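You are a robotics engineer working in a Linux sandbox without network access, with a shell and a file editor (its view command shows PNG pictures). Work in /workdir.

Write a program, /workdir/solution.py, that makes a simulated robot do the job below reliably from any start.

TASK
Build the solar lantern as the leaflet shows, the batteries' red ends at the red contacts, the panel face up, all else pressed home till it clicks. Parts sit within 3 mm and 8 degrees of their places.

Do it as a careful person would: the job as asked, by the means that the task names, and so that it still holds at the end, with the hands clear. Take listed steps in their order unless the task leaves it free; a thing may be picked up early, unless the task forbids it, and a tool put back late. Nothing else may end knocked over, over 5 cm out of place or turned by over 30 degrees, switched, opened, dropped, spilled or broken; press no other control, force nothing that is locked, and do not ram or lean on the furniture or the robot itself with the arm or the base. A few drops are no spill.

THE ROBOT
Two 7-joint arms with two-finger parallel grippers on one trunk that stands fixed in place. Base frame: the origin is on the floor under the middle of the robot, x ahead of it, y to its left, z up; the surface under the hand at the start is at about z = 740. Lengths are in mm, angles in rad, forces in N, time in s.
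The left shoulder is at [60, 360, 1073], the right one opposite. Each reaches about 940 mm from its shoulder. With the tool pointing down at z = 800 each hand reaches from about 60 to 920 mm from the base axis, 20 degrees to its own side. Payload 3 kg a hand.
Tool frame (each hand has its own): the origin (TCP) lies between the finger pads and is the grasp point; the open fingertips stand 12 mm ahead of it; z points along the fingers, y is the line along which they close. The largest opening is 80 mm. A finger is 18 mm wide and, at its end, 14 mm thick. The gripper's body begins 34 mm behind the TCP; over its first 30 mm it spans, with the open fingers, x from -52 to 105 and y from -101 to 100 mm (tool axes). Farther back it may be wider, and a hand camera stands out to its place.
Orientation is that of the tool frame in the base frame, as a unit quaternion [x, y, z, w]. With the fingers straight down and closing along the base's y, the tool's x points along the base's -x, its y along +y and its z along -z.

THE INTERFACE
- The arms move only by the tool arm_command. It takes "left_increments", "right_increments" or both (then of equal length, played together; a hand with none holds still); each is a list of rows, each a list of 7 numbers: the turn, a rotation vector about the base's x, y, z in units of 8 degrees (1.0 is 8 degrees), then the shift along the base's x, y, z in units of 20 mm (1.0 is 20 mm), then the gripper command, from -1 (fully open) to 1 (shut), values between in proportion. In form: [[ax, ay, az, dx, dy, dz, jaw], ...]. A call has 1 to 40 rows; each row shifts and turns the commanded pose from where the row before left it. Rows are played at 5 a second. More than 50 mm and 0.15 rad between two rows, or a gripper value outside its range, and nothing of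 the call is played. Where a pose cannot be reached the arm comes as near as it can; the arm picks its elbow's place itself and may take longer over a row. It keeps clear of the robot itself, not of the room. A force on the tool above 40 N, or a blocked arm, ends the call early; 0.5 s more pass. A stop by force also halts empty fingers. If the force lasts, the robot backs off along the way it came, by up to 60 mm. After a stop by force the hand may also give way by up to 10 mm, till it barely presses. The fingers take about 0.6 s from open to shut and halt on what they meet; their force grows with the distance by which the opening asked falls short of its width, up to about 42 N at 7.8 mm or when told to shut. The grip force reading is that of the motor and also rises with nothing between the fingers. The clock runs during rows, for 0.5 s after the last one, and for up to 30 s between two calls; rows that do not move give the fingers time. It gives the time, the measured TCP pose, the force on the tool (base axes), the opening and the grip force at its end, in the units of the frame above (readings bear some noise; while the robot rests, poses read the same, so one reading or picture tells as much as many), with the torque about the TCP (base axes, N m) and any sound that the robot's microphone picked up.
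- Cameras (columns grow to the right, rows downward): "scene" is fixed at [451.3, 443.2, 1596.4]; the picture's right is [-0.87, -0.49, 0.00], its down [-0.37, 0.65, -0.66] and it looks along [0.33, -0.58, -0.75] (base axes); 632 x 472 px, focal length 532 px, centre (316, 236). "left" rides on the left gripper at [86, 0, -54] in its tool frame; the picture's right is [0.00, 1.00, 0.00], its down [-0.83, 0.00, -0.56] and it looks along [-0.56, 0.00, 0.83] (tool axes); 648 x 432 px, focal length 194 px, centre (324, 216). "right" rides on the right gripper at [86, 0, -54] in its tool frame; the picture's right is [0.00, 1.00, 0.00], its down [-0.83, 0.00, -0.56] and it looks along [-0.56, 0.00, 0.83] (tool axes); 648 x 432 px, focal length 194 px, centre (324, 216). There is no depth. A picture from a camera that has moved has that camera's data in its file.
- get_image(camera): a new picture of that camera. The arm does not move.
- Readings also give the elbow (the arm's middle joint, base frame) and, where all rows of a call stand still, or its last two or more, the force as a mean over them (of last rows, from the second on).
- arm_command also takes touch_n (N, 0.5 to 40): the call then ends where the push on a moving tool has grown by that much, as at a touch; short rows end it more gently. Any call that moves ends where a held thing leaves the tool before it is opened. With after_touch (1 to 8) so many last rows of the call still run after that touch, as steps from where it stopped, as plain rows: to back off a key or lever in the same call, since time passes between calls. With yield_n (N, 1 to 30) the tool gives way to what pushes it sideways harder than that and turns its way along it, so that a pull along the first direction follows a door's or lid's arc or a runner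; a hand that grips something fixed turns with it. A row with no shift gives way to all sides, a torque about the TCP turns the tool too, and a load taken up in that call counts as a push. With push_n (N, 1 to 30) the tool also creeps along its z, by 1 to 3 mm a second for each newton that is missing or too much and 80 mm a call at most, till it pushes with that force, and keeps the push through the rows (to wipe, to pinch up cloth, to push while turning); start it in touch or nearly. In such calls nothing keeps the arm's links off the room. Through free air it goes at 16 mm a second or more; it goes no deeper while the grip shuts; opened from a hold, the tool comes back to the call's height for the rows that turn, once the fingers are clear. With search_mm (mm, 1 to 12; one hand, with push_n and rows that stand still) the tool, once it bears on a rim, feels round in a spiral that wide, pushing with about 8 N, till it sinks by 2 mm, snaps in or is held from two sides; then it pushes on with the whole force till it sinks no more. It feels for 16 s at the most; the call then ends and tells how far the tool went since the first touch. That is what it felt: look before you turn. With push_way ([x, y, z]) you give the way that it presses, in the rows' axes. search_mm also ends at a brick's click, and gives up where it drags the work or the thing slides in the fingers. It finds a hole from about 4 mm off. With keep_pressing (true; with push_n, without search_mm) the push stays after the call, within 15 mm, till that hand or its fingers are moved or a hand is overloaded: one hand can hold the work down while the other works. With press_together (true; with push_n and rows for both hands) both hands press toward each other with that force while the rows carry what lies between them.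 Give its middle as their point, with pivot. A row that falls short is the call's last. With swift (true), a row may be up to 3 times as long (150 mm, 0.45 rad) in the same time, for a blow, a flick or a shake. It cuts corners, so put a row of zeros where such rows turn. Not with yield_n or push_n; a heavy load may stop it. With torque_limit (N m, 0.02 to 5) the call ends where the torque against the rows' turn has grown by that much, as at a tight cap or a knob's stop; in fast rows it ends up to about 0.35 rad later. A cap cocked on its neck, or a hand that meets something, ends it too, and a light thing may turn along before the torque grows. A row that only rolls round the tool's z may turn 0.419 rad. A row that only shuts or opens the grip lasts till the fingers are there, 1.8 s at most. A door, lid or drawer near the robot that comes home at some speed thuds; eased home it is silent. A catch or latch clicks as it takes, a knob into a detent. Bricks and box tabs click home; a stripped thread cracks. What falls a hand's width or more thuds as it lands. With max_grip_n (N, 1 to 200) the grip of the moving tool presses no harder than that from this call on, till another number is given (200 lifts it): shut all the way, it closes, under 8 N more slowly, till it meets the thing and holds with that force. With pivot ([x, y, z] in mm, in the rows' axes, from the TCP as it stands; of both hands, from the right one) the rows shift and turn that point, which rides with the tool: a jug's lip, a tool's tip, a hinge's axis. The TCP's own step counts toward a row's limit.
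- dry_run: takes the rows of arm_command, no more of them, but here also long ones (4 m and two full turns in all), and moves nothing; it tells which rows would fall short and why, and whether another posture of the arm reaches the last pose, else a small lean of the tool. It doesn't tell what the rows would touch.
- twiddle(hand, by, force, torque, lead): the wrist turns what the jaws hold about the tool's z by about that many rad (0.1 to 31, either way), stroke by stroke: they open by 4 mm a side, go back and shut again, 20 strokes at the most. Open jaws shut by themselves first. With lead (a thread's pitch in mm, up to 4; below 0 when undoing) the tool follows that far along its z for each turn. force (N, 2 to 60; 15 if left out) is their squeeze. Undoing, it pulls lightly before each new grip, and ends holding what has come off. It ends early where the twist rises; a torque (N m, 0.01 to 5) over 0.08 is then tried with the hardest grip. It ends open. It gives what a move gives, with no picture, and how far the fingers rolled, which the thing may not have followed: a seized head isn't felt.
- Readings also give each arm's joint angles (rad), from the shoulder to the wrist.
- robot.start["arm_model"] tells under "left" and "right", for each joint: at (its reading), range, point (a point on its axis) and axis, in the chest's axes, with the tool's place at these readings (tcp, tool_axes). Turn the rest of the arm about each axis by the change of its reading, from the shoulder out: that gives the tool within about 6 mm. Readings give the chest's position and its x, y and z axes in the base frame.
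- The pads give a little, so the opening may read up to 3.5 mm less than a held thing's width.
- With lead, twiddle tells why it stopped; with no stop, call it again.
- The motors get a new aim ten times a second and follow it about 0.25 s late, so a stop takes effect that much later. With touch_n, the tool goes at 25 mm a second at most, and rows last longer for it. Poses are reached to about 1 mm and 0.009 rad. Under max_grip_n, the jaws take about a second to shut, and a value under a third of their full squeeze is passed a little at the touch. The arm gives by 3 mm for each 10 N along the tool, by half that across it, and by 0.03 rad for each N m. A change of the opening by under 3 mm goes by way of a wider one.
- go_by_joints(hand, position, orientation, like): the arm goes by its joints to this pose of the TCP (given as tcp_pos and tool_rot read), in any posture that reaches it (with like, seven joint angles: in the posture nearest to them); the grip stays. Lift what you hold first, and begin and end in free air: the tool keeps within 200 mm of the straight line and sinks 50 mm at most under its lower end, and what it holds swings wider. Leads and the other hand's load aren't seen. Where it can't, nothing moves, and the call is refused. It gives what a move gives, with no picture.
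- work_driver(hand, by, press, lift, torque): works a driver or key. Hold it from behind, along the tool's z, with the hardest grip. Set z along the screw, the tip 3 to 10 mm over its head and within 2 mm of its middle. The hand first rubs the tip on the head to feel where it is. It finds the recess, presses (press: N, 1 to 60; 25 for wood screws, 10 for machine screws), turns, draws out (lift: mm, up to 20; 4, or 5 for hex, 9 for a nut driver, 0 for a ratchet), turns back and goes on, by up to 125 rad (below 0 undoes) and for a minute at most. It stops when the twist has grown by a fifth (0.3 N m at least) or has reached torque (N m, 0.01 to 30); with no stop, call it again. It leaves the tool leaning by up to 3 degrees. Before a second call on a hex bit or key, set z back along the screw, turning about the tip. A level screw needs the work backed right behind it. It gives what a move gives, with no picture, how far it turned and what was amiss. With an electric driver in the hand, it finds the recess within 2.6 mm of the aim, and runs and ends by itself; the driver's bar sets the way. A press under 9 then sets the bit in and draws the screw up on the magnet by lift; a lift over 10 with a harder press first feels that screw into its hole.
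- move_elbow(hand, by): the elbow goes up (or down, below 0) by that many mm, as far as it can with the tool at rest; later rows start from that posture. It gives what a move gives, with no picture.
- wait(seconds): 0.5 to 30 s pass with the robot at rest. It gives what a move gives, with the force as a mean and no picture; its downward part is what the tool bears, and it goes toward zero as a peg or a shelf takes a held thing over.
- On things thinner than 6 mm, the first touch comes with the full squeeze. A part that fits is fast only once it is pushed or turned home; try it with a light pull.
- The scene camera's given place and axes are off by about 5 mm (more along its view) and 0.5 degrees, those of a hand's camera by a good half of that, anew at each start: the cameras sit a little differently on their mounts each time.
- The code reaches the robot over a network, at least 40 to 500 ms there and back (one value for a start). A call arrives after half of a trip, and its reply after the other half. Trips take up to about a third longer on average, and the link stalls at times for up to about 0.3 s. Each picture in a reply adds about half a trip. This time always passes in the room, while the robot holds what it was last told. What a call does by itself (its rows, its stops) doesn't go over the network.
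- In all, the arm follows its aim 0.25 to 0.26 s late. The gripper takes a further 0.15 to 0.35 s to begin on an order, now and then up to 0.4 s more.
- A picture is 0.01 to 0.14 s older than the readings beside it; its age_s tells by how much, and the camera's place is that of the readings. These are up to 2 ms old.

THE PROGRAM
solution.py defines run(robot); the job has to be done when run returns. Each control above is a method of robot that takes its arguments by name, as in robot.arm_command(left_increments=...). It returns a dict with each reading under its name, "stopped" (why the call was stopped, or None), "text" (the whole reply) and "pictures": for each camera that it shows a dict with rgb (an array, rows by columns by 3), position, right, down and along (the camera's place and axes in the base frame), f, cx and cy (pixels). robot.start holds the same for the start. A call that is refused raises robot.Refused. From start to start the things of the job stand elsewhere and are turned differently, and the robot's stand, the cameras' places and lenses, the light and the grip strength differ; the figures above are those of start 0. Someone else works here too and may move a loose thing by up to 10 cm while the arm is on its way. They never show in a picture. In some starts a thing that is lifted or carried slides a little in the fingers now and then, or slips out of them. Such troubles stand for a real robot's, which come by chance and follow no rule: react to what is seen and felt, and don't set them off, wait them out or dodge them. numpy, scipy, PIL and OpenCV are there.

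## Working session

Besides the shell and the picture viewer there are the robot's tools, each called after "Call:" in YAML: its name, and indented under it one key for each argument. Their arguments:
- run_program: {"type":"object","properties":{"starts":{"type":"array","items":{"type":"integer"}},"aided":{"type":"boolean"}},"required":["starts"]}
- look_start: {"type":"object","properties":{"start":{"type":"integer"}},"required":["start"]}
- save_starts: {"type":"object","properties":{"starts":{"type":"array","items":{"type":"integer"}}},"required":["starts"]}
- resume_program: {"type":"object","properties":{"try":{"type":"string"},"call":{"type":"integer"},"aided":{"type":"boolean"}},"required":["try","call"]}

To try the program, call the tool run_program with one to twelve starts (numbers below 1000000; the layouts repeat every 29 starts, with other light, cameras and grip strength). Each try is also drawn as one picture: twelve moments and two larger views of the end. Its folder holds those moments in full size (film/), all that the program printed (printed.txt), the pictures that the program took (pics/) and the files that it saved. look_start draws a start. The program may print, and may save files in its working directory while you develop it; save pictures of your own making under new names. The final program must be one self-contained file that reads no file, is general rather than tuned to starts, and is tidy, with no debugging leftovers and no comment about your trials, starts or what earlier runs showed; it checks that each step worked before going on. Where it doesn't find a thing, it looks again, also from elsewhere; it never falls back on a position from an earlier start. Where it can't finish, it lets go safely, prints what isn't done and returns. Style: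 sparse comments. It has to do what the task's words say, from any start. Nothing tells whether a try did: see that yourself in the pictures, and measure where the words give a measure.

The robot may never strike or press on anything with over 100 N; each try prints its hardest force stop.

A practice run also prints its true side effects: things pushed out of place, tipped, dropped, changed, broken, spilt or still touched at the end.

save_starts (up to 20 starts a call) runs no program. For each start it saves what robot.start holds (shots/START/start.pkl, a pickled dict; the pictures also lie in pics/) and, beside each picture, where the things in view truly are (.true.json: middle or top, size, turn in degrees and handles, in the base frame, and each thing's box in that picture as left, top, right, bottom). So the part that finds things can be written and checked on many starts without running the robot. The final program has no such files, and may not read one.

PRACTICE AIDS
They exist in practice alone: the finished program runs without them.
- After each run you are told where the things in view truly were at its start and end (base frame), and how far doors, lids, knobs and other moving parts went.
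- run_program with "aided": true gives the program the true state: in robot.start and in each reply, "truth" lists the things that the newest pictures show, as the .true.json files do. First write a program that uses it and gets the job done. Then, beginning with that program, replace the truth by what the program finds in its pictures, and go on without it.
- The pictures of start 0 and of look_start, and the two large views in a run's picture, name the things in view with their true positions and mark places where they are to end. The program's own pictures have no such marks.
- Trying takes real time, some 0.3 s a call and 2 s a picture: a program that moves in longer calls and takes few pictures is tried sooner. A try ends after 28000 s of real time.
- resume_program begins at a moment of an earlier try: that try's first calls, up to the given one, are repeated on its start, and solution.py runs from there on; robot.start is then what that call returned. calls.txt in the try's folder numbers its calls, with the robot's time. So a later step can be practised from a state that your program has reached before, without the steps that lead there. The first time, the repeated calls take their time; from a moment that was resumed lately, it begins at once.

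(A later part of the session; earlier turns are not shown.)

Call:
run_program:
  starts: [24,3,5,8,9,10]
  aided: true

```text
start 24: the program ran to its end; ended at 1261 s after 609 calls; force stops 1, the hardest at 40 N; side effects: none; picture: runs/035_start24/film.png
truly, at the start (base frame, mm): lantern foot middle [736.0, -105.0, 756.0], turned -73.0 degrees; lantern solar panel middle [621.0, 34.0, 756.0], turned -76.0 degrees; red-ended battery middle [596.0, 135.0, 753.0], turned 14.0 degrees; red-ended battery middle [607.0, 91.0, 753.0], turned 14.0 degrees; lamp unit middle [823.0, 39.0, 774.0], turned -108.0 degrees; opal shade middle [800.0, 151.0, 776.0], turned -86.0 degrees; corner post middle [811.0, -256.0, 804.0], turned -96.0 degrees; corner post middle [808.0, -295.0, 804.0], turned -96.0 degrees; corner post middle [804.0, -335.0, 804.0], turned -96.0 degrees; corner post middle [800.0, -375.0, 804.0], turned -96.0 degrees; lantern roof middle [630.0, -273.0, 754.0], turned -55.0 degrees; panel frame middle [699.0, -429.0, 748.0], turned -61.0 degrees; parts rest middle [611.0, 77.0, 747.0], turned -76.0 degrees; post holder middle [806.0, -315.0, 752.0], turned -96.0 degrees
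truly, at the end (base frame, mm): lantern foot middle [737.0, -104.0, 756.0], turned -74.0 degrees; lantern solar panel middle [737.0, -104.0, 872.0], turned -73.0 degrees; lamp unit middle [737.0, -104.0, 790.0], turned -163.0 degrees; opal shade middle [737.0, -104.0, 818.0], turned -73.0 degrees; corner post middle [709.0, -156.0, 803.0], turned -89.0 degrees; corner post middle [765.0, -52.0, 803.0], turned -89.0 degrees; corner post middle [789.0, -132.0, 803.0], turned -74.0 degrees; corner post middle [685.0, -75.0, 803.0], turned 121.0 degrees; lantern roof middle [737.0, -104.0, 861.0], turned -73.0 degrees; panel frame middle [737.0, -104.0, 869.0], turned -73.0 degrees
                                                                                                                                                                                                                                                                                                                                                                                                                                                                                                                                                                                                                                                                                                                                                                                                                                                                                                                                                                                                                                                                                                                                                                                                                                                                                                                                                                                                                                                                                                                                                                                                                                                                                                                                                                             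                                                                                                                                                                                                                                                                                                                                                                                                                                                                                                                                                                                                                                                                                                                                                                                                                     .

start 3: the program ran to its end; ended at 1040 s after 487 calls; force stops 0; side effects: none; picture: runs/035_start3/film.png
truly, at the start (base frame, mm): lantern foot middle [712.0, -67.0, 756.0], turned -97.0 degrees; lantern solar panel middle [633.0, 64.0, 756.0], turned -95.0 degrees; red-ended battery middle [642.0, 168.0, 753.0], turned -5.0 degrees; red-ended battery middle [638.0, 123.0, 753.0], turned -5.0 degrees; lamp unit middle [826.0, -57.0, 774.0], turned -79.0 degrees; opal shade middle [775.0, 173.0, 776.0], turned -111.0 degrees; corner post middle [837.0, -276.0, 804.0], turned -116.0 degrees; corner post middle [819.0, -312.0, 804.0], turned -116.0 degrees; corner post middle [801.0, -348.0, 804.0], turned -116.0 degrees; corner post middle [783.0, -384.0, 804.0], turned -116.0 degrees; lantern roof middle [676.0, -293.0, 754.0], turned -84.0 degrees; panel frame middle [585.0, -400.0, 748.0], turned -87.0 degrees; parts rest middle [637.0, 108.0, 747.0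], turned -95.0 degrees; brake disc middle [230.0, -930.0, 748.0], turned 180.0 degrees; blue parts tray middle [225.0, -985.0, 745.0], turned 180.0 degrees; small solder spool middle [298.0, -1030.0, 760.0], turned 180.0 degrees
truly, at the end (base frame, mm): lantern foot middle [713.0, -67.0, 756.0], turned -98.0 degrees; lantern solar panel middle [712.0, -67.0, 872.0], turned -97.0 degrees; lamp unit middle [713.0, -67.0, 790.0], turned -98.0 degrees; opal shade middle [713.0, -67.0, 818.0], turned -98.0 degrees; corner post middle [665.0, -103.0, 803.0], turned -98.0 degrees; corner post middle [677.0, -20.0, 803.0], turned -98.0 degrees; corner post middle [748.0, -115.0, 803.0], turned -98.0 degrees; corner post middle [760.0, -31.0, 803.0], turned -95.0 degrees; lantern roof middle [713.0, -67.0, 861.0], turned -98.0 degrees; panel frame middle [713.0, -67.0, 869.0], turned -98.0 degrees
                                                                                                                                                                                                                                                                                                                                                                                                                                                                                                                                                                                                                                                                                                                                                                                                                                                                                                                                                                                                                                                                                                                                                                                                                                                                                                                                                                                                                                                                                                                                              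                                                                                                                                                                                                                                                                                                                                                                                                                                                                                                                                                                                                                                                                                                                                                                                                                                                                                                                                                                                                                                                    .

start 5: the program ran to its end; ended at 978 s after 545 calls; force stops 0; side effects: none; picture: runs/035_start5/film.png
truly, at the start (base frame, mm): lantern foot middle [781.0, -102.0, 756.0], turned -100.0 degrees; lantern solar panel middle [686.0, 107.0, 756.0], turned -51.0 degrees; red-ended battery middle [621.0, 188.0, 753.0], turned 39.0 degrees; red-ended battery middle [649.0, 153.0, 753.0], turned 39.0 degrees; lamp unit middle [865.0, 30.0, 774.0], turned -70.0 degrees; opal shade middle [900.0, 202.0, 776.0], turned -75.0 degrees; corner post middle [845.0, -295.0, 804.0], turned -103.0 degrees; corner post middle [835.0, -334.0, 804.0], turned -103.0 degrees; corner post middle [826.0, -373.0, 804.0], turned -103.0 degrees; corner post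 middle [817.0, -412.0, 804.0], turned -103.0 degrees; lantern roof middle [667.0, -260.0, 754.0], turned -73.0 degrees; panel frame middle [590.0, -378.0, 748.0], turned -98.0 degrees; parts rest middle [659.0, 141.0, 747.0], turned -51.0 degrees; post holder middle [831.0, -354.0, 752.0], turned -103.0 degrees
truly, at the end (base frame, mm): lantern foot middle [782.0, -102.0, 756.0], turned -100.0 degrees; lantern solar panel middle [782.0, -101.0, 872.0], turned -100.0 degrees; lamp unit middle [782.0, -102.0, 790.0], turned -100.0 degrees; opal shade middle [782.0, -102.0, 818.0], turned -100.0 degrees; corner post middle [733.0, -136.0, 803.0], turned -84.0 degrees; corner post middle [748.0, -53.0, 803.0], turned -130.0 degrees; corner post middle [816.0, -150.0, 803.0], turned -170.0 degrees; corner post middle [831.0, -67.0, 803.0], turned 0.0 degrees; lantern roof middle [782.0, -102.0, 861.0], turned -100.0 degrees; panel frame middle [782.0, -102.0, 869.0], turned -100.0 degrees
                                                                                                                                                                                                                                                                                                                                                                                                                                                                                                                                                                                                                                                                                                                                                                                                                                                                                                                                                                                                                                                                                                                                                                                                                                                                                                                                                                                                                                              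                                                                                                                                                                                                                                                                                                                                                                                                                                                                                                                                                                                                                                                                                                                                                                                                                                                                                                                                                                                                                                                                                                                                                    .

start 8: the program ran to its end; ended at 855 s after 483 calls; force stops 0; side effects: none; picture: runs/035_start8/film.png
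truly, at the start (base frame, mm): lantern foot middle [719.0, -120.0, 756.0], turned -94.0 degrees; lantern solar panel middle [620.0, 110.0, 756.0], turned -110.0 degrees; red-ended battery middle [656.0, 208.0, 753.0], turned -20.0 degrees; red-ended battery middle [641.0, 165.0, 753.0], turned -20.0 degrees; lamp unit middle [781.0, 50.0, 774.0], turned -82.0 degrees; opal shade middle [801.0, 193.0, 776.0], turned -95.0 degrees; corner post middle [832.0, -286.0, 804.0], turned -65.0 degrees; corner post middle [848.0, -322.0, 804.0], turned -65.0 degrees; corner post middle [865.0, -359.0, 804.0], turned -65.0 degrees; corner post middle [882.0, -395.0, 804.0], turned -65.0 degrees; lantern roof middle [720.0, -294.0, 754.0], turned -95.0 degrees; panel frame middle [593.0, -331.0, 748.0], turned -67.0 degrees; parts rest middle [635.0, 151.0, 747.0], turned -110.0 degrees
truly, at the end (base frame, mm): lantern foot middle [718.0, -121.0, 756.0], turned -93.0 degrees; lantern solar panel middle [718.0, -120.0, 872.0], turned -93.0 degrees; lamp unit middle [718.0, -121.0, 790.0], turned -93.0 degrees; opal shade middle [718.0, -121.0, 818.0], turned -93.0 degrees; corner post middle [762.0, -81.0, 803.0], turned -55.0 degrees; corner post middle [757.0, -165.0, 803.0], turned -63.0 degrees; corner post middle [678.0, -76.0, 803.0], turned -78.0 degrees; corner post middle [673.0, -160.0, 803.0], turned -49.0 degrees; lantern roof middle [718.0, -121.0, 861.0], turned -93.0 degrees; panel frame middle [718.0, -121.0, 869.0], turned -94.0 degrees; parts rest middle [635.0, 151.0, 747.0], turned -110.0 degrees
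                                                                                                                                                                                                                                                                                                                                                                                                                                                                                                                                                                                                                                                                                                                                                                                                                                                                                                                                                                                                                                                                                                                                                                                                                                                                                                                                                                                                                                                                                                                                                                                                                                                                                                                                                                                                                                                                                                                                                                                                                                                                                                                                                                                                                                                                                                                                                                                                                                                                                                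                                                                                                  .

start 9: the program ran to its end; ended at 1104 s after 543 calls; force stops 1, the hardest at 40 N; side effects: none; picture: runs/035_start9/film.png
truly, at the start (base frame, mm): lantern foot middle [705.0, -74.0, 756.0], turned -106.0 degrees; lantern solar panel middle [647.0, 105.0, 756.0], turned -76.0 degrees; red-ended battery middle [621.0, 206.0, 753.0], turned 14.0 degrees; red-ended battery middle [633.0, 162.0, 753.0], turned 14.0 degrees; lamp unit middle [844.0, -30.0, 774.0], turned -109.0 degrees; opal shade middle [754.0, 193.0, 776.0], turned -105.0 degrees; corner post middle [803.0, -299.0, 804.0], turned -71.0 degrees; corner post middle [816.0, -337.0, 804.0], turned -71.0 degrees; corner post middle [829.0, -375.0, 804.0], turned -71.0 degrees; corner post middle [842.0, -413.0, 804.0], turned -71.0 degrees; lantern roof middle [673.0, -259.0, 754.0], turned -98.0 degrees; panel frame middle [715.0, -397.0, 748.0], turned -89.0 degrees; parts rest middle [636.0, 148.0, 747.0], turned -76.0 degrees
truly, at the end (base frame, mm): lantern foot middle [705.0, -76.0, 756.0], turned -107.0 degrees; lantern solar panel middle [705.0, -75.0, 872.0], turned -106.0 degrees; lamp unit middle [705.0, -76.0, 790.0], turned -106.0 degrees; opal shade middle [705.0, -76.0, 818.0], turned -106.0 degrees; corner post middle [653.0, -104.0, 803.0], turned -126.0 degrees; corner post middle [757.0, -47.0, 803.0], turned -46.0 degrees; corner post middle [733.0, -128.0, 803.0], turned -47.0 degrees; corner post middle [676.0, -24.0, 803.0], turned -77.0 degrees; lantern roof middle [705.0, -76.0, 861.0], turned -106.0 degrees; panel frame middle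 [705.0, -76.0, 869.0], turned -16.0 degrees; parts rest middle [637.0, 146.0, 747.0], turned -76.0 degrees
                                                                                                                                                                                                                                                                                                                                                                                                                                                                                                                                                                                                                                                                                                                                                                                                                                                                                                                                                                                                                                                                                                                                                                                                                                                                                                                                                                                                                                                                                                                                                                                                                                                                                                                                                                                                                                                                                                                                                                                                                                                                                                                                                                                                                                                                                                                                                                                    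                                                                                                                                                                                                              .

start 10: the program ran to its end; ended at 1171 s after 613 calls; force stops 1, the hardest at 40 N; side effects: none; picture: runs/035_start10/film.png
truly, at the start (base frame, mm): lantern foot middle [739.0, -69.0, 756.0], turned -94.0 degrees; lantern solar panel middle [679.0, 89.0, 756.0], turned -83.0 degrees; red-ended battery middle [667.0, 192.0, 753.0], turned 7.0 degrees; red-ended battery middle [672.0, 148.0, 753.0], turned 7.0 degrees; lamp unit middle [863.0, 83.0, 774.0], turned -87.0 degrees; opal shade middle [813.0, 224.0, 776.0], turned -75.0 degrees; corner post middle [788.0, -249.0, 804.0], turned -94.0 degrees; corner post middle [785.0, -289.0, 804.0], turned -94.0 degrees; corner post middle [782.0, -329.0, 804.0], turned -94.0 degrees; corner post middle [779.0, -369.0, 804.0], turned -94.0 degrees; lantern roof middle [606.0, -183.0, 754.0], turned -84.0 degrees; panel frame middle [598.0, -358.0, 748.0], turned -93.0 degrees; parts rest middle [674.0, 133.0, 747.0], turned -83.0 degrees; post holder middle [783.0, -309.0, 752.0], turned -94.0 degrees
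truly, at the end (base frame, mm): lantern foot middle [738.0, -69.0, 756.0], turned -94.0 degrees; lantern solar panel middle [738.0, -69.0, 872.0], turned -94.0 degrees; lamp unit middle [738.0, -69.0, 790.0], turned -94.0 degrees; opal shade middle [738.0, -69.0, 818.0], turned -94.0 degrees; corner post middle [777.0, -114.0, 803.0], turned -94.0 degrees; corner post middle [699.0, -24.0, 803.0], turned -79.0 degrees; corner post middle [783.0, -30.0, 803.0], turned -79.0 degrees; corner post middle [694.0, -108.0, 803.0], turned -135.0 degrees; lantern roof middle [738.0, -69.0, 861.0], turned -94.0 degrees; panel frame middle [738.0, -69.0, 869.0], turned -94.0 degrees
                                                                                                                                                                                                                                                                                                                                                                                                                                                                                                                                                                                                                                                                                                                                                                                                                                                                                                                                                                                                                                                                                                                                                                                                                                                                                                                                                                                                                                                                                                                                                                                                                                                                                                                                                                                   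                                                                                                                                                                                                                                                                                                                                                                                                                                                                                                                                                                                                                                                                                                                                                                                                               .
```

```bash
cd /workdir && N=2600 python3 dev/sm.py 035; grep -h -B6 -A3 "40 N\|rose above\|stopped" runs/035_start*/printed.txt | cut -c1-230 | head -90
```

```text
035_start10  |BAr tP* U |BAl tP* U |LAl DD lamp U tu0.83 h(lamp u 0.96) FOUND(0.0 [ 0.5 -0.3 -0. ] yaw -0.1 truetilt 0) |LAl tP* U |SHl t C(T,0.81,2.5) [shade] t* U |POr {#209T} DD post tu0.84 h(post a 0.00) FOUND(113.1 [ 0.9 -0.7 1.3] yaw -0.0 truetilt 113) |POr t*P |POr t*P |POr t*P |POrR t |POr {#353 STOP} !take the grip on the post is 12.0 mm wide! tu0.75 h(post a 0.94) FOUND(90.0 [ 0.4 1.6 -0.1] yaw -0.0 truetilt 90) |POr tP* U |ROr t C(T,0.83,1.5) [roof ] tt* |PVl {#449T} DD solar U tu0.68 h(solar p 0.74) FOUND(0.0 [0.8 0.6 0.5] yaw 0.5 truetilt 0) NOPLAN tPP tu0.80 h(solar p 0.89) FOUND(0.0 [ 0.5 -0.2 0.5] yaw -0.5 truetilt 0) RAKED True NOPLAN tPP tu0.80 h(solar p 0.92) FOUND(0.0 [0.2 0.9 0.5] yaw 0.0 truetilt 0) RAKED True U |PVr t C(T,0.51,2.4) |FRr t C(T,0.84,1.8) [panel] tt* END 1171|1308
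035_start24  |BAr tP* U |BAr tP* U |LAl DD lamp U tu0.84 h(lamp u 0.96) FOUND(0.0 [ 0. -0.4 0. ] yaw -0.9 truetilt 0) U |LAr tP* |SHl t C(T,0.81,2.3) [shade] t6* |POr {#210T} DD post tu0.61 h(post a 0.84) FOUND(90.0 [ 1.6 0.1 -0.1] yaw 0.0 truetilt 90) |POr tP* |POr t*P |POr t*P |POrR t |POr tP* |ROr t C(T,0.91,1.6) [roof ] t10* |PVr {#428T} DD solar U tu0.76 h(solar p 0.86) FOUND(0.0 [-0.1 0.6 0.5] yaw 0.2 truetilt 0) NOPLAN tP U tu0.74 h(solar p 0.78) FOUND(0.0 [-0.1 0. 0.5] yaw -0.2 truetilt 0) RAKED True NOPLAN U tP tu0.74 h(solar p 0.67) FOUND(1.0 [-0. 0.2 1.2] yaw 0.4 truetilt 0) RAKED True NOPLAN tPP tu0.76 h(solar p 0.80) FOUND(0.0 [-0. -0.2 0.5] yaw 0.1 truetilt 0) RAKED True |PVr s0.52 t C(T,0.49,3.5) |FRr t C(T,0.97,2.0) [panel] tt* END 1261|1427
035_start3  |BAr tP* |BAl tP* U |LAr DD lamp tu0.92 h(lamp u 0.94) FOUND(0.0 [ 0.1 -0.1 -0. ] yaw -0.0 truetilt 0) |LAr t*P |SHl t C(T,0.81,2.1) [shade] t4* U |POr DD post tu0.89 h(post a 0.00) FOUND(0.1 [-0.2 0. 0.5] yaw -0.0 truetilt 0) |POr t*P |POr t*P |POr t*P |POr t*P |ROr tp C(T,0.77,1.5) [roof ] t6* [lamp ] tt* |PVr DD solar tu0.79 h(solar p 0.01) FOUND(1.4 [ 0.3 -0.8 0.6] yaw 0.4 truetilt 0) U |PVr slid(4,-0,-1°) E(0,-4,1) t C(T,0.59,3.2) |FRr t C(T,0.81,1.5) [panel] t* END 1040|1151
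035_start5  h(shade a 0.31) h(shade a 0.29) h(shade a 0.27) h(shade a 0.27) h(shade a 0.92) |BAr tP* |BAr tP* |LAl DD lamp tu0.91 h(lamp u 0.96) FOUND(0.0 [ 0.5 -0.5 0. ] yaw 0.4 truetilt 0) U |LAr tP* |SHl t C(T,0.82,2.4) [shade] t3* |POr DD post tu0.88 h(post a 0.00) FOUND(21.8 [0.6 0.5 0.6] yaw -0.0 truetilt 22) |POr slid(6,0,0°) slid(5,1,0°) t*P |POr !take the post slipped out! U tu0.77 h(post a 0.00) FOUND(5.0 [-0.8 0.5 0.9] yaw -0.0 truetilt 5) |POr t*P |POr t*P |POr tP* |ROr t C(T,0.88,1.8) [roof ] t4* |PVr DD solar tu0.76 h(solar p 0.00) FOUND(2.0 [-0.8 -0. 0.6] yaw -0.1 truetilt 0) U |PVr E(2,-1,-1) t C(T,0.61,1.1) |FRr t C(T,0.86,1.4) [panel] tt* END 978|1142
035_start8  |BAr tP* |BAl tP* |LAl DD lamp U tu0.78 h(lamp u 0.93) FOUND(0.0 [ 0.1 1. -0. ] yaw 0.5 truetilt 0) U |LAr tP* |SHl tt C(T,0.87,2.6) [shade] tt* |POr DD post tu0.91 h(post a 0.00) FOUND(3.3 [0.3 0.3 0.9] yaw -0.0 truetilt 3) |POr tP* |POr tP* |POr t*P |POr t*P |ROr t C(T,0.89,1.8) [roof ] t4* |PVr DD solar U U tu0.78 h(solar p 0.92) FOUND(0.0 [-0.8 -0. -3.5] yaw 0.6 truetilt 9) U |PVr |PVr |PVr slid(5,-6,-5°) E(-0,-1,3) slid(4,-2,-4°) t C(T,0.49,2.0) |FRr t C(T,0.94,1.8) [panel] tt* END 855|969
035_start9  |BAr tP* |BAl tP* U U |LAr DD lamp tu0.87 h(lamp u 0.96) FOUND(0.0 [-0.6 0.1 -0. ] yaw -0.0 truetilt 0) U |LAr tP* |SHl t C(T,0.86,2.4) [shade] tt* |POr {#205T} DD post tu0.81 h(post a 0.00) FOUND(104.4 [-0.7 1.1 1.6] yaw -0.0 truetilt 104) |POlR t |POr t*P |POr t*P |POr t*P |POl slid(-6,-0,1°) slid(-4,-1,0°) t*P |ROr t C(T,0.76,2.0) [roof ] t6* |PVr {#415T} DD solar tu0.76 h(solar p 0.87) FOUND(0.0 [-0.4 0.1 0.5] yaw -0.0 truetilt 0) NOPLAN tP tu0.76 h(solar p 0.87) FOUND(0.0 [-0.2 -0.2 0.5] yaw -0.4 truetilt 0) RAKED True |PVl t C(T,0.51,2.2) |FRr t C(T,0.95,2.0) [panel] tt* END 1104|1262
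[72|97]   pic 12 sure 0.89 foot at [738.7 -69.2 756.5] yaw -94.2 tilt 0.0 ERR [-0.3 -0.2  0.5] yaw -0.2 truetilt 0
[77|106]   watch [(array([502.9, -74.8, 865.4]), 0, 40)] worker 86
[77|109]   pic 14 foot 0.88 at [738.7 -69.2 756.5] yaw -94.2 tilt 0.0 ERR [-0.3 -0.2  0.5] yaw -0.2 truetilt 0
[77|109]      held 0.86 w 12.2 slid [ 0.3  0.1 -0.9] [-0.1  0.9 -0.5] battery at [753.6 -69.6 817.7] yaw -93.9 tilt 0.9 ERR [-0.4 -0.6  0.7] yaw 0.1 truetilt 2
[79|116]   pic 16 foot 0.85 at [738.7 -68.8 756.5] yaw -94.2 tilt 0.0 ERR [-0.3  0.2  0.5] yaw -0.2 truetilt 0
[79|116]      held 0.93 w 12.2 slid [-0.3 -0.1 -0.9] [-0.1  0.9 -0.4] battery at [754.  -69.9 789.5] yaw -94.4 tilt 0.2 ERR [-0.   0.1  0.5] yaw 0.6 truetilt 2
[80|123]    #48 r {'touch_n': 3} at [753.7, -69.8, 780.5] F [0.3, -0.6, 1.0] w 12.2  stopped in row 12 (right hand): touch;
[84|127]    #49 r {'push_n': 12, 'yield_n': 2} at [753.9, -69.9, 774.8] F [-2.0, -2.4, 11.7] w 12.2 snap 
[86|130]    #50 r {'push_n': 1, 'yield_n': 2} at [753.4, -70.0, 775.0] F [0.6, 0.2, 0.1] w 12.2  
[98|142]   UNFOLD left [-0.07, -0.457, -0.093, 2.704, -0.051, 0.892, -0.119]
--
[126|181]   pic 19 sure 0.77 foot at [737.6 -69.1 756.5] yaw -94.4 tilt 0.0 ERR [-0.4 -0.1  0.5] yaw -0.4 truetilt 0
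[131|189]   watch [(array([563.9, -72.2, 865.4]), 0, 40)] worker -94
[131|193]   pic 21 foot 0.77 at [737.7 -69.2 756.5] yaw -94.4 tilt 0.0 ERR [-0.3 -0.2  0.5] yaw -0.4 truetilt 0
[131|193]      held 0.84 w 12.6 slid [-0.8 -0.2 -1.4] [ 0.2  1.8 -0. ] battery at [723.3 -68.  817.4] yaw -94.2 tilt 2.1 ERR [-0.7 -0.   0.4] yaw -0.2 truetilt 9
[133|200]   pic 23 foot 0.69 at [737.4 -69.4 756.5] yaw -94.5 tilt 0.0 ERR [-0.6 -0.4  0.5] yaw -0.5 truetilt 0
[133|200]      held 0.92 w 12.6 slid [-1.  -0.7 -1.2] [ 0.2  2.3 -0. ] battery at [722.2 -68.3 789.3] yaw -94.6 tilt 0.8 ERR [-0.8 -0.3  0.3] yaw 0.4 truetilt 9
[135|208]    #82 l {'touch_n': 3} at [723.7, -67.6, 780.4] F [-0.2, 0.4, -1.5] w 12.6  stopped in row 12 (left hand): touch; 
[139|211]    #83 l {'push_n': 12, 'yield_n': 2} at [723.6, -67.6, 774.6] F [-3.0, 2.3, 12.3] w 12.6 snap 
[141|215]    #84 l {'push_n': 1, 'yield_n': 2} at [723.3, -67.4, 774.7] F [-1.6, -0.3, 2.6] w 12.6  
[157|229]   UNFOLD right [-0.129, -0.41, -0.187, 2.658, -0.093, 0.894, -0.243]
--
[259|352]   pic 36 sure 0.80 foot at [739.2 -69.5 756.5] yaw -94.4 tilt 0.0 ERR [-0.8 -0.5  0.5] yaw -0.4 truetilt 0
[264|359]   watch [(array([ 656.7, -207.4,  866.7]), 60, 40)] worker -35
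[264|363]   pic 38 foot 0.83 at [739.1 -69.2 756.5] yaw -94.4 tilt 0.0 ERR [-0.9 -0.2  0.5] yaw -0.4 truetilt 0
[264|363]      held 0.78 w 17.3 slid [ 0.6 -0.3 -0.9] [ 0.  -0.2 -0.5] lamp unit at [735.6 -68.2 840.9] yaw -4.1 tilt 0.3 ERR [-0.4 -0.2  0.9] yaw -0.1 truetilt 0
[266|369]   pic 40 foot 0.83 at [739.3 -69.1 756.5] yaw -94.4 tilt 0.0 ERR [-0.7 -0.1  0.5] yaw -0.4 truetilt 0
[266|369]      held 0.86 w 17.3 slid [ 0.1  0.1 -0.4] [ 0.   0.2 -0.6] lamp unit at [738.7 -69.4 815.7] yaw -4.1 tilt 0.5 ERR [-0.3  0.6 -0.3] yaw -0.1 truetilt 0
[268|378]    #155 l {'touch_n': 3} at [739.2, -69.3, 812.8] F [0.4, 0.0, 1.3] w 17.3  stopped in row 18 (left hand): touch; 
[272|382]    #156 l {'push_n': 15, 'yield_n': 2} at [739.3, -69.0, 811.6] F [-1.3, 1.7, 14.2] w 17.3 snap 
[274|384]    #157 l {'push_n': 1, 'yield_n': 2} at [738.5, -68.7, 811.7] F [1.2, -1.2, -0.3] w 17.3  
[288|394]   UNFOLD right [-0.134, -0.414, -0.182, 2.663, -0.094, 0.883, -0.237]
--
[310|429]      held 0.88 w 53.4 slid [ 1.6 -0.7 -1.7] [-0.2  0.4  0.1] shade at [736.1 -68.8 883.8] yaw -4.4 tilt 0.1 ERR [ 0.1 -0.8  1.8] yaw -0.4 truetilt 0
[313|436]   pic 47 foot 0.88 at [739.2 -68.9 756.5] yaw -94.3 tilt 0.0 ERR [0.2 0.1 0.5] yaw -0.3 truetilt 0
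[313|436]      held 0.90 w 53.4 slid [ 1.4 -0.4 -1.5] [-0.2  0.5  0. ] shade at [738.9 -69.3 834.4] yaw -4.3 tilt 0.1 ERR [-0.1 -0.3  0.4] yaw -0.3 truetilt 0
[315|443]    #183 l {'touch_n': 2} at [740.4, -68.6, 841.3] F [-0.3, 0.3, -1.1] w 53.4  
[321|449]   CONFIRM True clicked False sure 0.81 misfit 2.5 shade at [738.8 -68.9 820.3] yaw -4.2 tilt 0.4 ERR [-0.2  0.1  1.3] yaw -0.2 truetilt 0
[328|454] THUMB shade 8
[332|459]    #193 l {'touch_n': 2} at [736.4, -67.9, 869.1] F [0.2, 0.1, 0.2] w 39.5 snap stopped in row 10 (left hand): touch; 
[337|461] FILLED shade snaps 4 pops 0
[345|469]   UNFOLD left [-0.072, -0.456, -0.093, 2.704, -0.049, 0.888, -0.122]
[345|470] PLAN post right last=True cost 3.7 lean 10 then 10 tilted 0 to [783.8 -30.  744. ] call 198
--
[442|568]   pic 62 sure 0.89 foot at [739.5 -68.9 756.5] yaw -94.2 tilt 0.0 ERR [0.5 0.1 0.5] yaw -0.2 truetilt 0
[447|574]   watch [(array([670.5,  81.3, 901.3]), -45, 40)] worker 41
[447|576]   pic 64 foot 0.89 at [739.2 -69.  756.5] yaw -94.1 tilt 0.0 ERR [0.2 0.  0.5] yaw -0.1 truetilt 0
[447|576]      held 0.91 w 7.2 slid [-0.1  0.4 -0.3] [-0.  -0.3  0. ] post at [783.6 -30.1 938.8] yaw 101.2 tilt 0.3 ERR [-0.4  0.9 -0.2] yaw 0.0 truetilt 0
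[451|582]   pic 66 foot 0.87 at [739.4 -68.6 756.5] yaw -94.2 tilt 0.0 ERR [0.4 0.4 0.5] yaw -0.2 truetilt 0
[451|582]      held 0.93 w 7.2 slid [-0.2  0.2 -0. ] [-0.  -0.4  0. ] post at [784.9 -29.8 825.1] yaw 101.2 tilt 0.3 ERR [0.9 1.2 0.1] yaw 0.0 truetilt 0
[453|588]    #260 r {'touch_n': 3} at [785.1, -29.8, 848.2] F [-0.6, 0.0, -2.2] w 7.2 snap stopped in row 13 (right hand): touch;
[456|590]    #261 r {'push_n': 10, 'yield_n': 2} at [785.3, -29.6, 848.2] F [-0.7, 1.1, 8.7] w 7.2  
[458|593]    #262 r {'push_n': 1, 'yield_n': 2} at [784.8, -29.8, 848.2] F [3.6, 1.5, 0.5] w 7.2  
[468|598] FILLED post snaps 5 pops 0
--
[483|612]   pic 69 sure 0.81 foot at [739.1 -68.2 756.5] yaw -94.0 tilt 0.0 ERR [0.1 0.8 0.5] yaw -0.0 truetilt 0
[488|617]   watch [(array([ 617.1, -114.1,  898.6]), 0, 40)] worker 85
[488|619]   pic 71 foot 0.85 at [739.3 -68.8 756.5] yaw -94.5 tilt 0.0 ERR [0.3 0.2 0.5] yaw -0.5 truetilt 0
[488|619]      held 0.89 w 7.2 slid [ 2.1 -0.2 -0.5] [ 0.1 -0.2 -0.2] post at [ 778.1 -115.7  945.1] yaw 85.5 tilt 0.2 ERR [0.1 0.3 0.1] yaw -0.0 truetilt 0
[492|625]   pic 73 foot 0.88 at [738.9 -68.6 756.5] yaw -94.5 tilt 0.0 ERR [-0.1  0.4  0.5] yaw -0.5 truetilt 0
[492|625]      held 0.92 w 7.2 slid [ 2.  -0.2 -0.5] [ 0.1 -0.8 -0.2] post at [ 778.2 -114.1  823.2] yaw 85.7 tilt 0.6 ERR [ 0.2 -0.1  0.2] yaw 0.0 truetilt 0
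[494|631]    #288 r {'touch_n': 3} at [777.8, -111.3, 847.8] F [-0.7, -0.8, -1.7] w 7.2 snap stopped in row 13 (right hand): touch;
[497|634]    #289 r {'push_n': 10, 'yield_n': 2} at [777.9, -111.3, 847.6] F [-0.3, -1.3, 9.6] w 7.2  
[500|637]    #290 r {'push_n': 1, 'yield_n': 2} at [777.7, -111.4, 847.6] F [0.5, -0.4, 2.5] w 7.2  
[510|643] FILLED post snaps 6 pops 0
--
[528|661]   pic 76 sure 0.77 foot at [739.5 -68.4 756.5] yaw -94.2 tilt 0.0 ERR [0.5 0.6 0.5] yaw -0.2 truetilt 0
[535|670]   watch [(array([742.6, 132.4, 899.3]), -105, 40)] worker -19
[535|673]   pic 78 foot 0.81 at [739.4 -68.3 756.5] yaw -94.1 tilt 0.0 ERR [0.4 0.7 0.5] yaw -0.1 truetilt 0
[535|673]      held 0.92 w 7.2 slid [ 0.3  0.3 -0.1] [-0.2 -0.3 -0. ] post at [700.5 -21.9 944.5] yaw 100.7 tilt 0.1 ERR [-0.5  0.1 -0.5] yaw -0.0 truetilt 0
[538|680]   pic 80 foot 0.84 at [739.5 -68.8 756.5] yaw -94.2 tilt 0.0 ERR [0.5 0.2 0.5] yaw -0.2 truetilt 0
[538|680]      held 0.90 w 7.2 slid [ 0.4  0.5 -0.2] [-0.2 -0.5  0. ] post at [699.6 -22.8 822.8] yaw 101.1 tilt 0.2 ERR [ 0.6  1.2 -0.2] yaw 0.0 truetilt 0
[541|687]    #315 r {'touch_n': 3} at [701.0, -24.1, 848.3] F [-0.3, 0.1, -1.8] w 7.2 snap stopped in row 13 (right hand): touch;
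[544|690]    #316 r {'push_n': 10, 'yield_n': 2} at [701.0, -24.0, 848.1] F [-1.7, -0.2, 9.6] w 7.2  
[546|693]    #317 r {'push_n': 1, 'yield_n': 2} at [700.3, -24.2, 848.0] F [2.0, 2.1, 0.5] w 7.2  
[558|701] FILLED post snaps 7 pops 0
--
[574|722]   pic 81 sure 0.83 post at [ 786.2 -214.6  766.3] yaw -106.2 tilt 113.1 ERR [0.2 0.4 1.3] yaw -0.0 truetilt 113
[576|724]   pic 82 sure 0.90 post at [ 786.4 -214.6  766.3] yaw -106.4 tilt 113.1 ERR [0.4 0.4 1.3] yaw -0.0 truetilt 113
[577|726]    #328 r {'touch_n': 4} at [776.8, -256.9, 797.5] F [-0.2, -0.4, -1.0] w 22.0  
[597|743]   watch [(array([ 424. , -330.8,  864.8]), 0, 40)] worker -49
[597|746]   pic 85 foot 0.90 at [739.5 -68.8 756.5] yaw -94.2 tilt 0.0 ERR [0.5 0.2 0.5] yaw -0.2 truetilt 0
[597|746]      held 0.71 w 6.5 slid [-0.1  0.1  0.4] [-0.1  0.4  0. ] post at [ 674.9 -331.2  793.1] yaw 140.8 tilt 90.6 ERR [-0.1  0.8  1.1] yaw -0.0 truetilt 90
[599|750]    #339 r {'touch_n': 2.5} at [642.0, -291.9, 754.7] F [-0.5, 0.1, -0.1] w 6.5  stopped in row 8 (right hand): touch; 
[612|757] PLAN post right last=True cost 33.6 lean 0 then 90 tilted 0 to [ 694.5 -107.6  744. ] call 344
[621|763]   pic 86 sure 0.92 post at [ 678.5 -328.6  743.9] yaw 132.5 tilt 90.0 ERR [ 1.5  0.4 -0.1] yaw -0.0 truetilt 90
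[623|765]   pic 87 sure 0.88 post at [ 677.5 -329.1  743.9] yaw 131.4 tilt 90.0 ERR [ 0.5 -0.1 -0.1] yaw -0.0 truetilt 90
[624|767]    #351 r {'touch_n': 4} at [703.8, -358.8, 755.3] F [0.4, 0.6, 0.3] w 22.4  
[628|769]    #353 r {} at [703.6, -358.9, 752.4] F [-0.5, -0.1, 0.8] w 12.0  stopped in row 1 (right hand): the force on the tool passed its limit 
[629|769] TROUBLE in take the grip on the post is 12.0 mm wide
```

```bash
cd /workdir && grep -h -B3 -A4 "passed its limit" runs/035_start*/printed.txt | cut -c1-200; for s in 24 9; do echo == $s; grep -n -i "limit\|force stop" runs/035_start$s/calls.txt | head; grep -E "F \[[^]]*[0-9]{2}\.[0-9]" runs/035_start$s/printed.txt | grep -v "push_n': 1[0-9]" | cut -c1-200 | head; done; sed -n '1,3p' runs/035_start24/calls.txt
```

```text
[621|763]   pic 86 sure 0.92 post at [ 678.5 -328.6  743.9] yaw 132.5 tilt 90.0 ERR [ 1.5  0.4 -0.1] yaw -0.0 truetilt 90
[623|765]   pic 87 sure 0.88 post at [ 677.5 -329.1  743.9] yaw 131.4 tilt 90.0 ERR [ 0.5 -0.1 -0.1] yaw -0.0 truetilt 90
[624|767]    #351 r {'touch_n': 4} at [703.8, -358.8, 755.3] F [0.4, 0.6, 0.3] w 22.4  
[628|769]    #353 r {} at [703.6, -358.9, 752.4] F [-0.5, -0.1, 0.8] w 12.0  stopped in row 1 (right hand): the force on the tool passed its limit 
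[629|769] TROUBLE in take the grip on the post is 12.0 mm wide
the grip on the post is 12.0 mm wide; trying again
[660|800]   tumbled 0.75 pic 91 from [ 676.7 -328.1  745.6] post at [ 677.7 -328.3  743.6] yaw 41.5 tilt 89.9 ERR [ 0.7  1.7 -0.4] yaw 0.0 truetilt 90
[660|800]   hunt 0.94 post at [ 677.4 -328.4  743.9] yaw 131.7 tilt 90.0 ERR [ 0.4  1.6 -0.1] yaw -0.0 truetilt 90
--
[964|1087] NOPLAN
[1004|1112]   UNFOLD right [-0.133, -0.414, -0.18, 2.662, -0.098, 0.887, -0.241]
[1009|1118]    #499 l {'touch_n': 2} at [649.9, -18.2, 754.3] F [-1.1, -0.8, -0.1] w 0.0  stopped in row 15 (left hand): touch; 
[1013|1121]    #500 l {'push_n': 2.5} at [634.8, -46.5, 754.2] F [1.1, 1.0, 1.6] w 14.4  stopped in row 15 (left hand): the force on the tool passed its limit 
[1044|1162]   tumbled 0.74 pic 123 from [606.8 -86.5 749.8] solar panel at [612.  -87.8 742.2] yaw 49.4 tilt 1.0 ERR [-0.   0.2  1.2] yaw -89.6 truetilt 0
[1044|1162]   hunt 0.67 solar panel at [611.9 -87.8 741.5] yaw 49.3 tilt 0.0 ERR [-0.1  0.2  0.5] yaw -89.7 truetilt 0
[1044|1162]   RETRIEVED solar panel at [612.  -87.8 742.2] yaw 139.4 tilt 1.0 ERR [-0.   0.2  1.2] yaw 0.4 truetilt 0
[1044|1162]   RAKED True
--
[888|1035]   RETRIEVED solar panel at [671.6  31.1 741.5] yaw 92.0 tilt 0.0 ERR [-0.4  0.1  0.5] yaw -0.0 truetilt 0
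[888|1037] NOPLAN
[915|1056]    #451 l {'touch_n': 2} at [630.4, 22.7, 754.1] F [0.4, 0.3, -0.6] w 0.0  stopped in row 14 (left hand): touch; 
[918|1059]    #452 l {'push_n': 2.5} at [671.7, 33.7, 754.2] F [-2.0, 0.1, 0.8] w 13.6  stopped in row 20 (left hand): the force on the tool passed its limit 
[976|1124]   tumbled 0.76 pic 115 from [721.7  46.5 749.7] solar panel at [721.7  45.8 741.8] yaw -78.4 tilt 0.9 ERR [-0.3 -0.2  0.8] yaw -0.4 truetilt 0
[976|1124]   hunt 0.87 solar panel at [721.8  45.8 741.5] yaw 11.6 tilt 0.0 ERR [-0.2 -0.2  0.5] yaw 89.6 truetilt 0
[976|1124]   RETRIEVED solar panel at [721.8  45.8 741.5] yaw 101.6 tilt 0.0 ERR [-0.2 -0.2  0.5] yaw -0.4 truetilt 0
[976|1124]   RAKED True
== 24
== 9
1 0.1 s dry_run
2 2.0 s arm_command
3 6.2 s arm_command
```

```bash
cd /workdir && sed -n '/DEVDROP solar/,$p' runs/035_start24/printed.txt | cut -c1-190 | head -70; echo; sed -n '/PLAN post right last=True cost 33/,/FILLED/p' runs/035_start10/printed.txt | cut -c1-200
```

```text
[806|902] DEVDROP solar panel 6 11 [732.4 -99.  951.3]
the solar panel slipped out; trying again
[847|935]   UNFOLD right [-0.136, -0.414, -0.18, 2.663, -0.091, 0.887, -0.244]
[870|980]   tumbled 0.76 pic 111 from [681.2 -39.3 750. ] solar panel at [681.8 -36.5 741.5] yaw 15.4 tilt 2.0 ERR [-0.2  0.5  0.5] yaw -89.6 truetilt 0
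[870|982]   hunt 0.86 solar panel at [681.9 -36.4 741.5] yaw 105.2 tilt 0.0 ERR [-0.1  0.6  0.5] yaw 0.2 truetilt 0
[870|982]   RETRIEVED solar panel at [681.9 -36.4 741.5] yaw 105.2 tilt 0.0 ERR [-0.1  0.6  0.5] yaw 0.2 truetilt 0
[870|987] NOPLAN
[902|1010]    #463 l {'touch_n': 2} at [716.3, -5.0, 754.3] F [0.8, -0.2, -0.9] w 0.0  stopped in row 14 (left hand): touch; 
[905|1016]    #464 l {'push_n': 2.5} at [649.9, -22.0, 754.4] F [0.6, -0.4, 2.2] w 0.0  
[944|1043]   UNFOLD left [-0.073, -0.454, -0.089, 2.698, -0.047, 0.899, -0.127]
[964|1077]   tumbled 0.74 pic 119 from [628.  -57.6 749.4] solar panel at [630.9 -56.9 741.4] yaw 35.9 tilt 1.8 ERR [-0.1  0.1  0.4] yaw 89.9 truetilt 0
[964|1078]   hunt 0.78 solar panel at [630.9 -57.  741.5] yaw 125.8 tilt 0.0 ERR [-0.1  0.   0.5] yaw -0.2 truetilt 0
[964|1078]   RETRIEVED solar panel at [630.9 -57.  741.5] yaw 125.8 tilt 0.0 ERR [-0.1  0.   0.5] yaw -0.2 truetilt 0
[964|1078]   RAKED True
[964|1087] NOPLAN
[1004|1112]   UNFOLD right [-0.133, -0.414, -0.18, 2.662, -0.098, 0.887, -0.241]
[1009|1118]    #499 l {'touch_n': 2} at [649.9, -18.2, 754.3] F [-1.1, -0.8, -0.1] w 0.0  stopped in row 15 (left hand): touch; 
[1013|1121]    #500 l {'push_n': 2.5} at [634.8, -46.5, 754.2] F [1.1, 1.0, 1.6] w 14.4  stopped in row 15 (left hand): the force on the tool passed its limit 
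[1044|1162]   tumbled 0.74 pic 123 from [606.8 -86.5 749.8] solar panel at [612.  -87.8 742.2] yaw 49.4 tilt 1.0 ERR [-0.   0.2  1.2] yaw -89.6 truetilt 0
[1044|1162]   hunt 0.67 solar panel at [611.9 -87.8 741.5] yaw 49.3 tilt 0.0 ERR [-0.1  0.2  0.5] yaw -89.7 truetilt 0
[1044|1162]   RETRIEVED solar panel at [612.  -87.8 742.2] yaw 139.4 tilt 1.0 ERR [-0.   0.2  1.2] yaw 0.4 truetilt 0
[1044|1162]   RAKED True
[1044|1171] NOPLAN
[1079|1196]    #519 r {'touch_n': 2} at [608.6, -34.2, 754.0] F [-0.7, 0.5, -0.7] w 0.0  stopped in row 17 (right hand): touch;
[1084|1203]    #520 r {'push_n': 2.5} at [608.2, -130.0, 754.3] F [-1.0, 1.9, 0.9] w 0.0  
[1092|1205]    #521 r {'push_n': 2.5} at [609.2, -143.2, 754.2] F [-1.7, 3.1, 4.5] w 0.0  
[1140|1263]   tumbled 0.76 pic 131 from [ 578.3 -153.1  748.8] solar panel at [ 578.  -153.2  741.6] yaw 39.1 tilt 1.0 ERR [ 0.  -0.2  0.6] yaw -89.9 truetilt 0
[1140|1264]   hunt 0.80 solar panel at [ 578.  -153.2  741.5] yaw 39.1 tilt 0.0 ERR [-0.  -0.2  0.5] yaw -89.9 truetilt 0
[1140|1264]   RETRIEVED solar panel at [ 578.  -153.2  741.5] yaw 129.1 tilt 0.0 ERR [-0.  -0.2  0.5] yaw 0.1 truetilt 0
[1140|1264]   RAKED True
[1140|1271] PLAN solar panel right last=True cost 3.1 lean 0 then 0 tilted 0 to [ 737.  -104.   870.3] call 547
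[1165|1276]   pic 132 sure 0.93 solar panel at [ 577.7 -153.3  741.5] yaw 129.0 tilt 0.0 ERR [-0.3 -0.3  0.5] yaw 0.0 truetilt 0
[1167|1278]   pic 133 sure 0.75 solar panel at [ 577.4 -153.8  741.5] yaw 129.3 tilt 0.0 ERR [-0.6 -0.8  0.5] yaw 0.3 truetilt 0
[1169|1281]    #554 r {'touch_n': 4} at [577.0, -154.1, 756.5] F [-0.1, -0.1, -0.1] w 60.0  
[1179|1288]   pic 134 sure 0.94 foot at [ 737.4 -103.6  756.5] yaw -73.3 tilt 0.0 ERR [0.4 0.4 0.5] yaw 0.7 truetilt 0
[1185|1293]   watch [(array([695.6,  50.7, 944.9]), -75, 40)] worker 17
[1185|1295]   pic 136 foot 0.90 at [ 737.3 -103.6  756.5] yaw -73.2 tilt 0.0 ERR [0.3 0.4 0.5] yaw 0.8 truetilt 0
[1185|1295]      held 0.52 w 42.7 slid [-1.8 -0.2 -0.6] [-0.2 -0.7 -0.2] solar panel at [ 739.2 -103.5  921.9] yaw 107.2 tilt 0.7 ERR [ 1.2  0.5 -0.1] yaw 0.2 truetilt 0
[1188|1300]   pic 138 foot 0.87 at [ 737.5 -103.7  756.5] yaw -73.2 tilt 0.0 ERR [0.5 0.3 0.5] yaw 0.8 truetilt 0
[1188|1300]      held 0.65 w 42.7 slid [-1.7 -0.3 -2.4] [-0.4  3.4 -0.3] solar panel at [ 736.7 -102.9  887.6] yaw 107.0 tilt 4.1 ERR [0.7 0.1 1.6] yaw -0.0 truetilt 1
[1190|1305]    #568 r {'touch_n': 2} at [735.4, -104.7, 884.0] F [-0.1, 0.9, 0.8] w 42.7  stopped in row 9 (right hand): touch; 
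[1196|1310]   CONFIRM True clicked False sure 0.49 misfit 3.5 solar panel at [ 736.6 -102.6  873.2] yaw 106.0 tilt 3.7 ERR [-0.4  1.4  1.2] yaw -1.0 truetilt 0
[1203|1314] FILLED solar panel snaps 9 pops 0
[1203|1315] PLAN panel frame right last=True cost 1.8 lean 0 then 0 tilted 0 to [ 737.2 -103.6  860.5] call 575
[1206|1318]   pic 141 sure 0.89 panel frame at [ 699.6 -428.4  748.5] yaw 29.3 tilt 0.0 ERR [0.6 0.6 0.5] yaw 0.3 truetilt 0
[1209|1320]   pic 142 sure 0.94 panel frame at [ 699.6 -428.8  748.5] yaw 29.2 tilt 0.0 ERR [0.6 0.2 0.5] yaw 0.2 truetilt 0
[1210|1322]    #581 r {'touch_n': 4} at [700.0, -428.4, 758.9] F [0.4, 0.2, 0.2] w 72.0  
[1221|1372]   pic 143 sure 0.91 foot at [ 737.2 -104.   756.5] yaw -73.4 tilt 0.0 ERR [0.2 0.  0.5] yaw 0.6 truetilt 0
[1226|1380]   watch [(array([684.4,  89.2, 944.5]), -75, 20)] worker 17
[1226|1383]   pic 145 foot 0.85 at [ 737.2 -104.   756.5] yaw -73.3 tilt 0.0 ERR [ 0.2 -0.   0.5] yaw 0.7 truetilt 0
[1226|1383]      held 0.84 w 57.0 slid [ 0.9 -0.3 -1.7] [-0.1 -0.4 -0.3] panel frame at [ 735.7 -104.7  920.4] yaw 17.0 tilt 0.5 ERR [-0.3 -0.7  1.4] yaw -0.0 truetilt 0
[1229|1389]   pic 147 foot 0.81 at [ 737.7 -103.8  756.5] yaw -73.2 tilt 0.0 ERR [0.7 0.2 0.5] yaw 0.8 truetilt 0
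[1229|1389]      held 0.88 w 57.0 slid [-0.  -0.5 -1.4] [-0.4  0.1 -0.2] panel frame at [ 737.6 -103.9  892.9] yaw 16.9 tilt 0.3 ERR [0.6 0.1 0.9] yaw -0.1 truetilt 0
[1231|1401]    #595 r {'touch_n': 2} at [737.5, -103.1, 877.1] F [-0.2, -0.1, 0.2] w 57.0  
[1240|1407]   CONFIRM True clicked False sure 0.97 misfit 2.0 panel frame at [ 737.2 -104.   870.8] yaw 16.8 tilt 0.3 ERR [ 0.2 -1.   0.8] yaw -0.2 truetilt 0
[1245|1411] THUMB panel frame 8
[1249|1418]    #605 r {'touch_n': 2} at [737.6, -104.7, 890.6] F [-0.1, 0.5, 1.0] w 38.5  stopped in row 14 (right hand): touch;
[1252|1420]    #606 r {'touch_n': 2} at [737.6, -104.6, 889.9] F [0.0, 1.0, -0.9] w 38.5 snap stopped in row 5 (right hand): touch; 
[1257|1423] FILLED panel frame snaps 10 pops 0
[1261|1427] END pictures 150 calls 609
                                                                                                                                                                                              

[612|757] PLAN post right last=True cost 33.6 lean 0 then 90 tilted 0 to [ 694.5 -107.6  744. ] call 344
[621|763]   pic 86 sure 0.92 post at [ 678.5 -328.6  743.9] yaw 132.5 tilt 90.0 ERR [ 1.5  0.4 -0.1] yaw -0.0 truetilt 90
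[623|765]   pic 87 sure 0.88 post at [ 677.5 -329.1  743.9] yaw 131.4 tilt 90.0 ERR [ 0.5 -0.1 -0.1] yaw -0.0 truetilt 90
[624|767]    #351 r {'touch_n': 4} at [703.8, -358.8, 755.3] F [0.4, 0.6, 0.3] w 22.4  
[628|769]    #353 r {} at [703.6, -358.9, 752.4] F [-0.5, -0.1, 0.8] w 12.0  stopped in row 1 (right hand): the force on the tool passed its limit 
[629|769] TROUBLE in take the grip on the post is 12.0 mm wide
the grip on the post is 12.0 mm wide; trying again
[660|800]   tumbled 0.75 pic 91 from [ 676.7 -328.1  745.6] post at [ 677.7 -328.3  743.6] yaw 41.5 tilt 89.9 ERR [ 0.7  1.7 -0.4] yaw 0.0 truetilt 90
[660|800]   hunt 0.94 post at [ 677.4 -328.4  743.9] yaw 131.7 tilt 90.0 ERR [ 0.4  1.6 -0.1] yaw -0.0 truetilt 90
[660|800]   RETRIEVED post at [ 677.4 -328.4  743.9] yaw 131.7 tilt 90.0 ERR [ 0.4  1.6 -0.1] yaw -0.0 truetilt 90
[660|803] PLAN post right last=True cost 33.6 lean 0 then 90 tilted 0 to [ 694.5 -107.6  744. ] call 370
[669|806]   pic 92 sure 0.82 post at [ 677.8 -328.7  743.9] yaw 132.4 tilt 90.0 ERR [ 0.8  1.3 -0.1] yaw -0.0 truetilt 90
[672|808]   pic 93 sure 0.86 post at [ 676.1 -328.   743.9] yaw 131.6 tilt 90.0 ERR [-0.9  2.  -0.1] yaw 0.0 truetilt 90
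[673|809]    #376 r {'touch_n': 4} at [702.2, -357.6, 754.9] F [-0.9, 0.2, -0.5] w 21.9  
[692|822]   watch [(array([694. ,  50.4, 900.2]), -90, 40)] worker 176
[692|825]   pic 96 foot 0.86 at [738.8 -68.3 756.5] yaw -93.9 tilt 0.0 ERR [-0.2  0.7  0.5] yaw 0.1 truetilt 0
[692|825]      held 0.85 w 6.3 slid [ 2.3  0.1 -0.5] [-0.   0.2  0. ] post at [ 693.5 -108.3  945.5] yaw -4.2 tilt 0.1 ERR [-0.5 -0.3  0.5] yaw -0.0 truetilt 0
[695|830]   pic 98 foot 0.91 at [738.9 -68.8 756.5] yaw -94.2 tilt 0.0 ERR [-0.1  0.2  0.5] yaw -0.2 truetilt 0
[695|830]      held 0.87 w 6.3 slid [ 1.6 -0.5 -0.3] [ 0.   0.1 -0. ] post at [ 694.4 -107.   822.7] yaw -4.2 tilt 0.1 ERR [-0.6  0.  -0.3] yaw 0.0 truetilt 0
[698|834]    #390 r {'touch_n': 3} at [685.3, -107.9, 850.7] F [0.1, 1.0, -1.1] w 6.3  stopped in row 6 (right hand): touch; 
[700|837]    #391 r {'push_n': 10, 'yield_n': 2} at [684.9, -107.7, 840.8] F [0.4, 0.8, 8.4] w 6.3 snap 
[702|839]    #392 r {'push_n': 1, 'yield_n': 2} at [684.8, -107.7, 840.9] F [0.0, -0.3, 0.9] w 6.3  
[714|845] FILLED post snaps 8 pops 0
```

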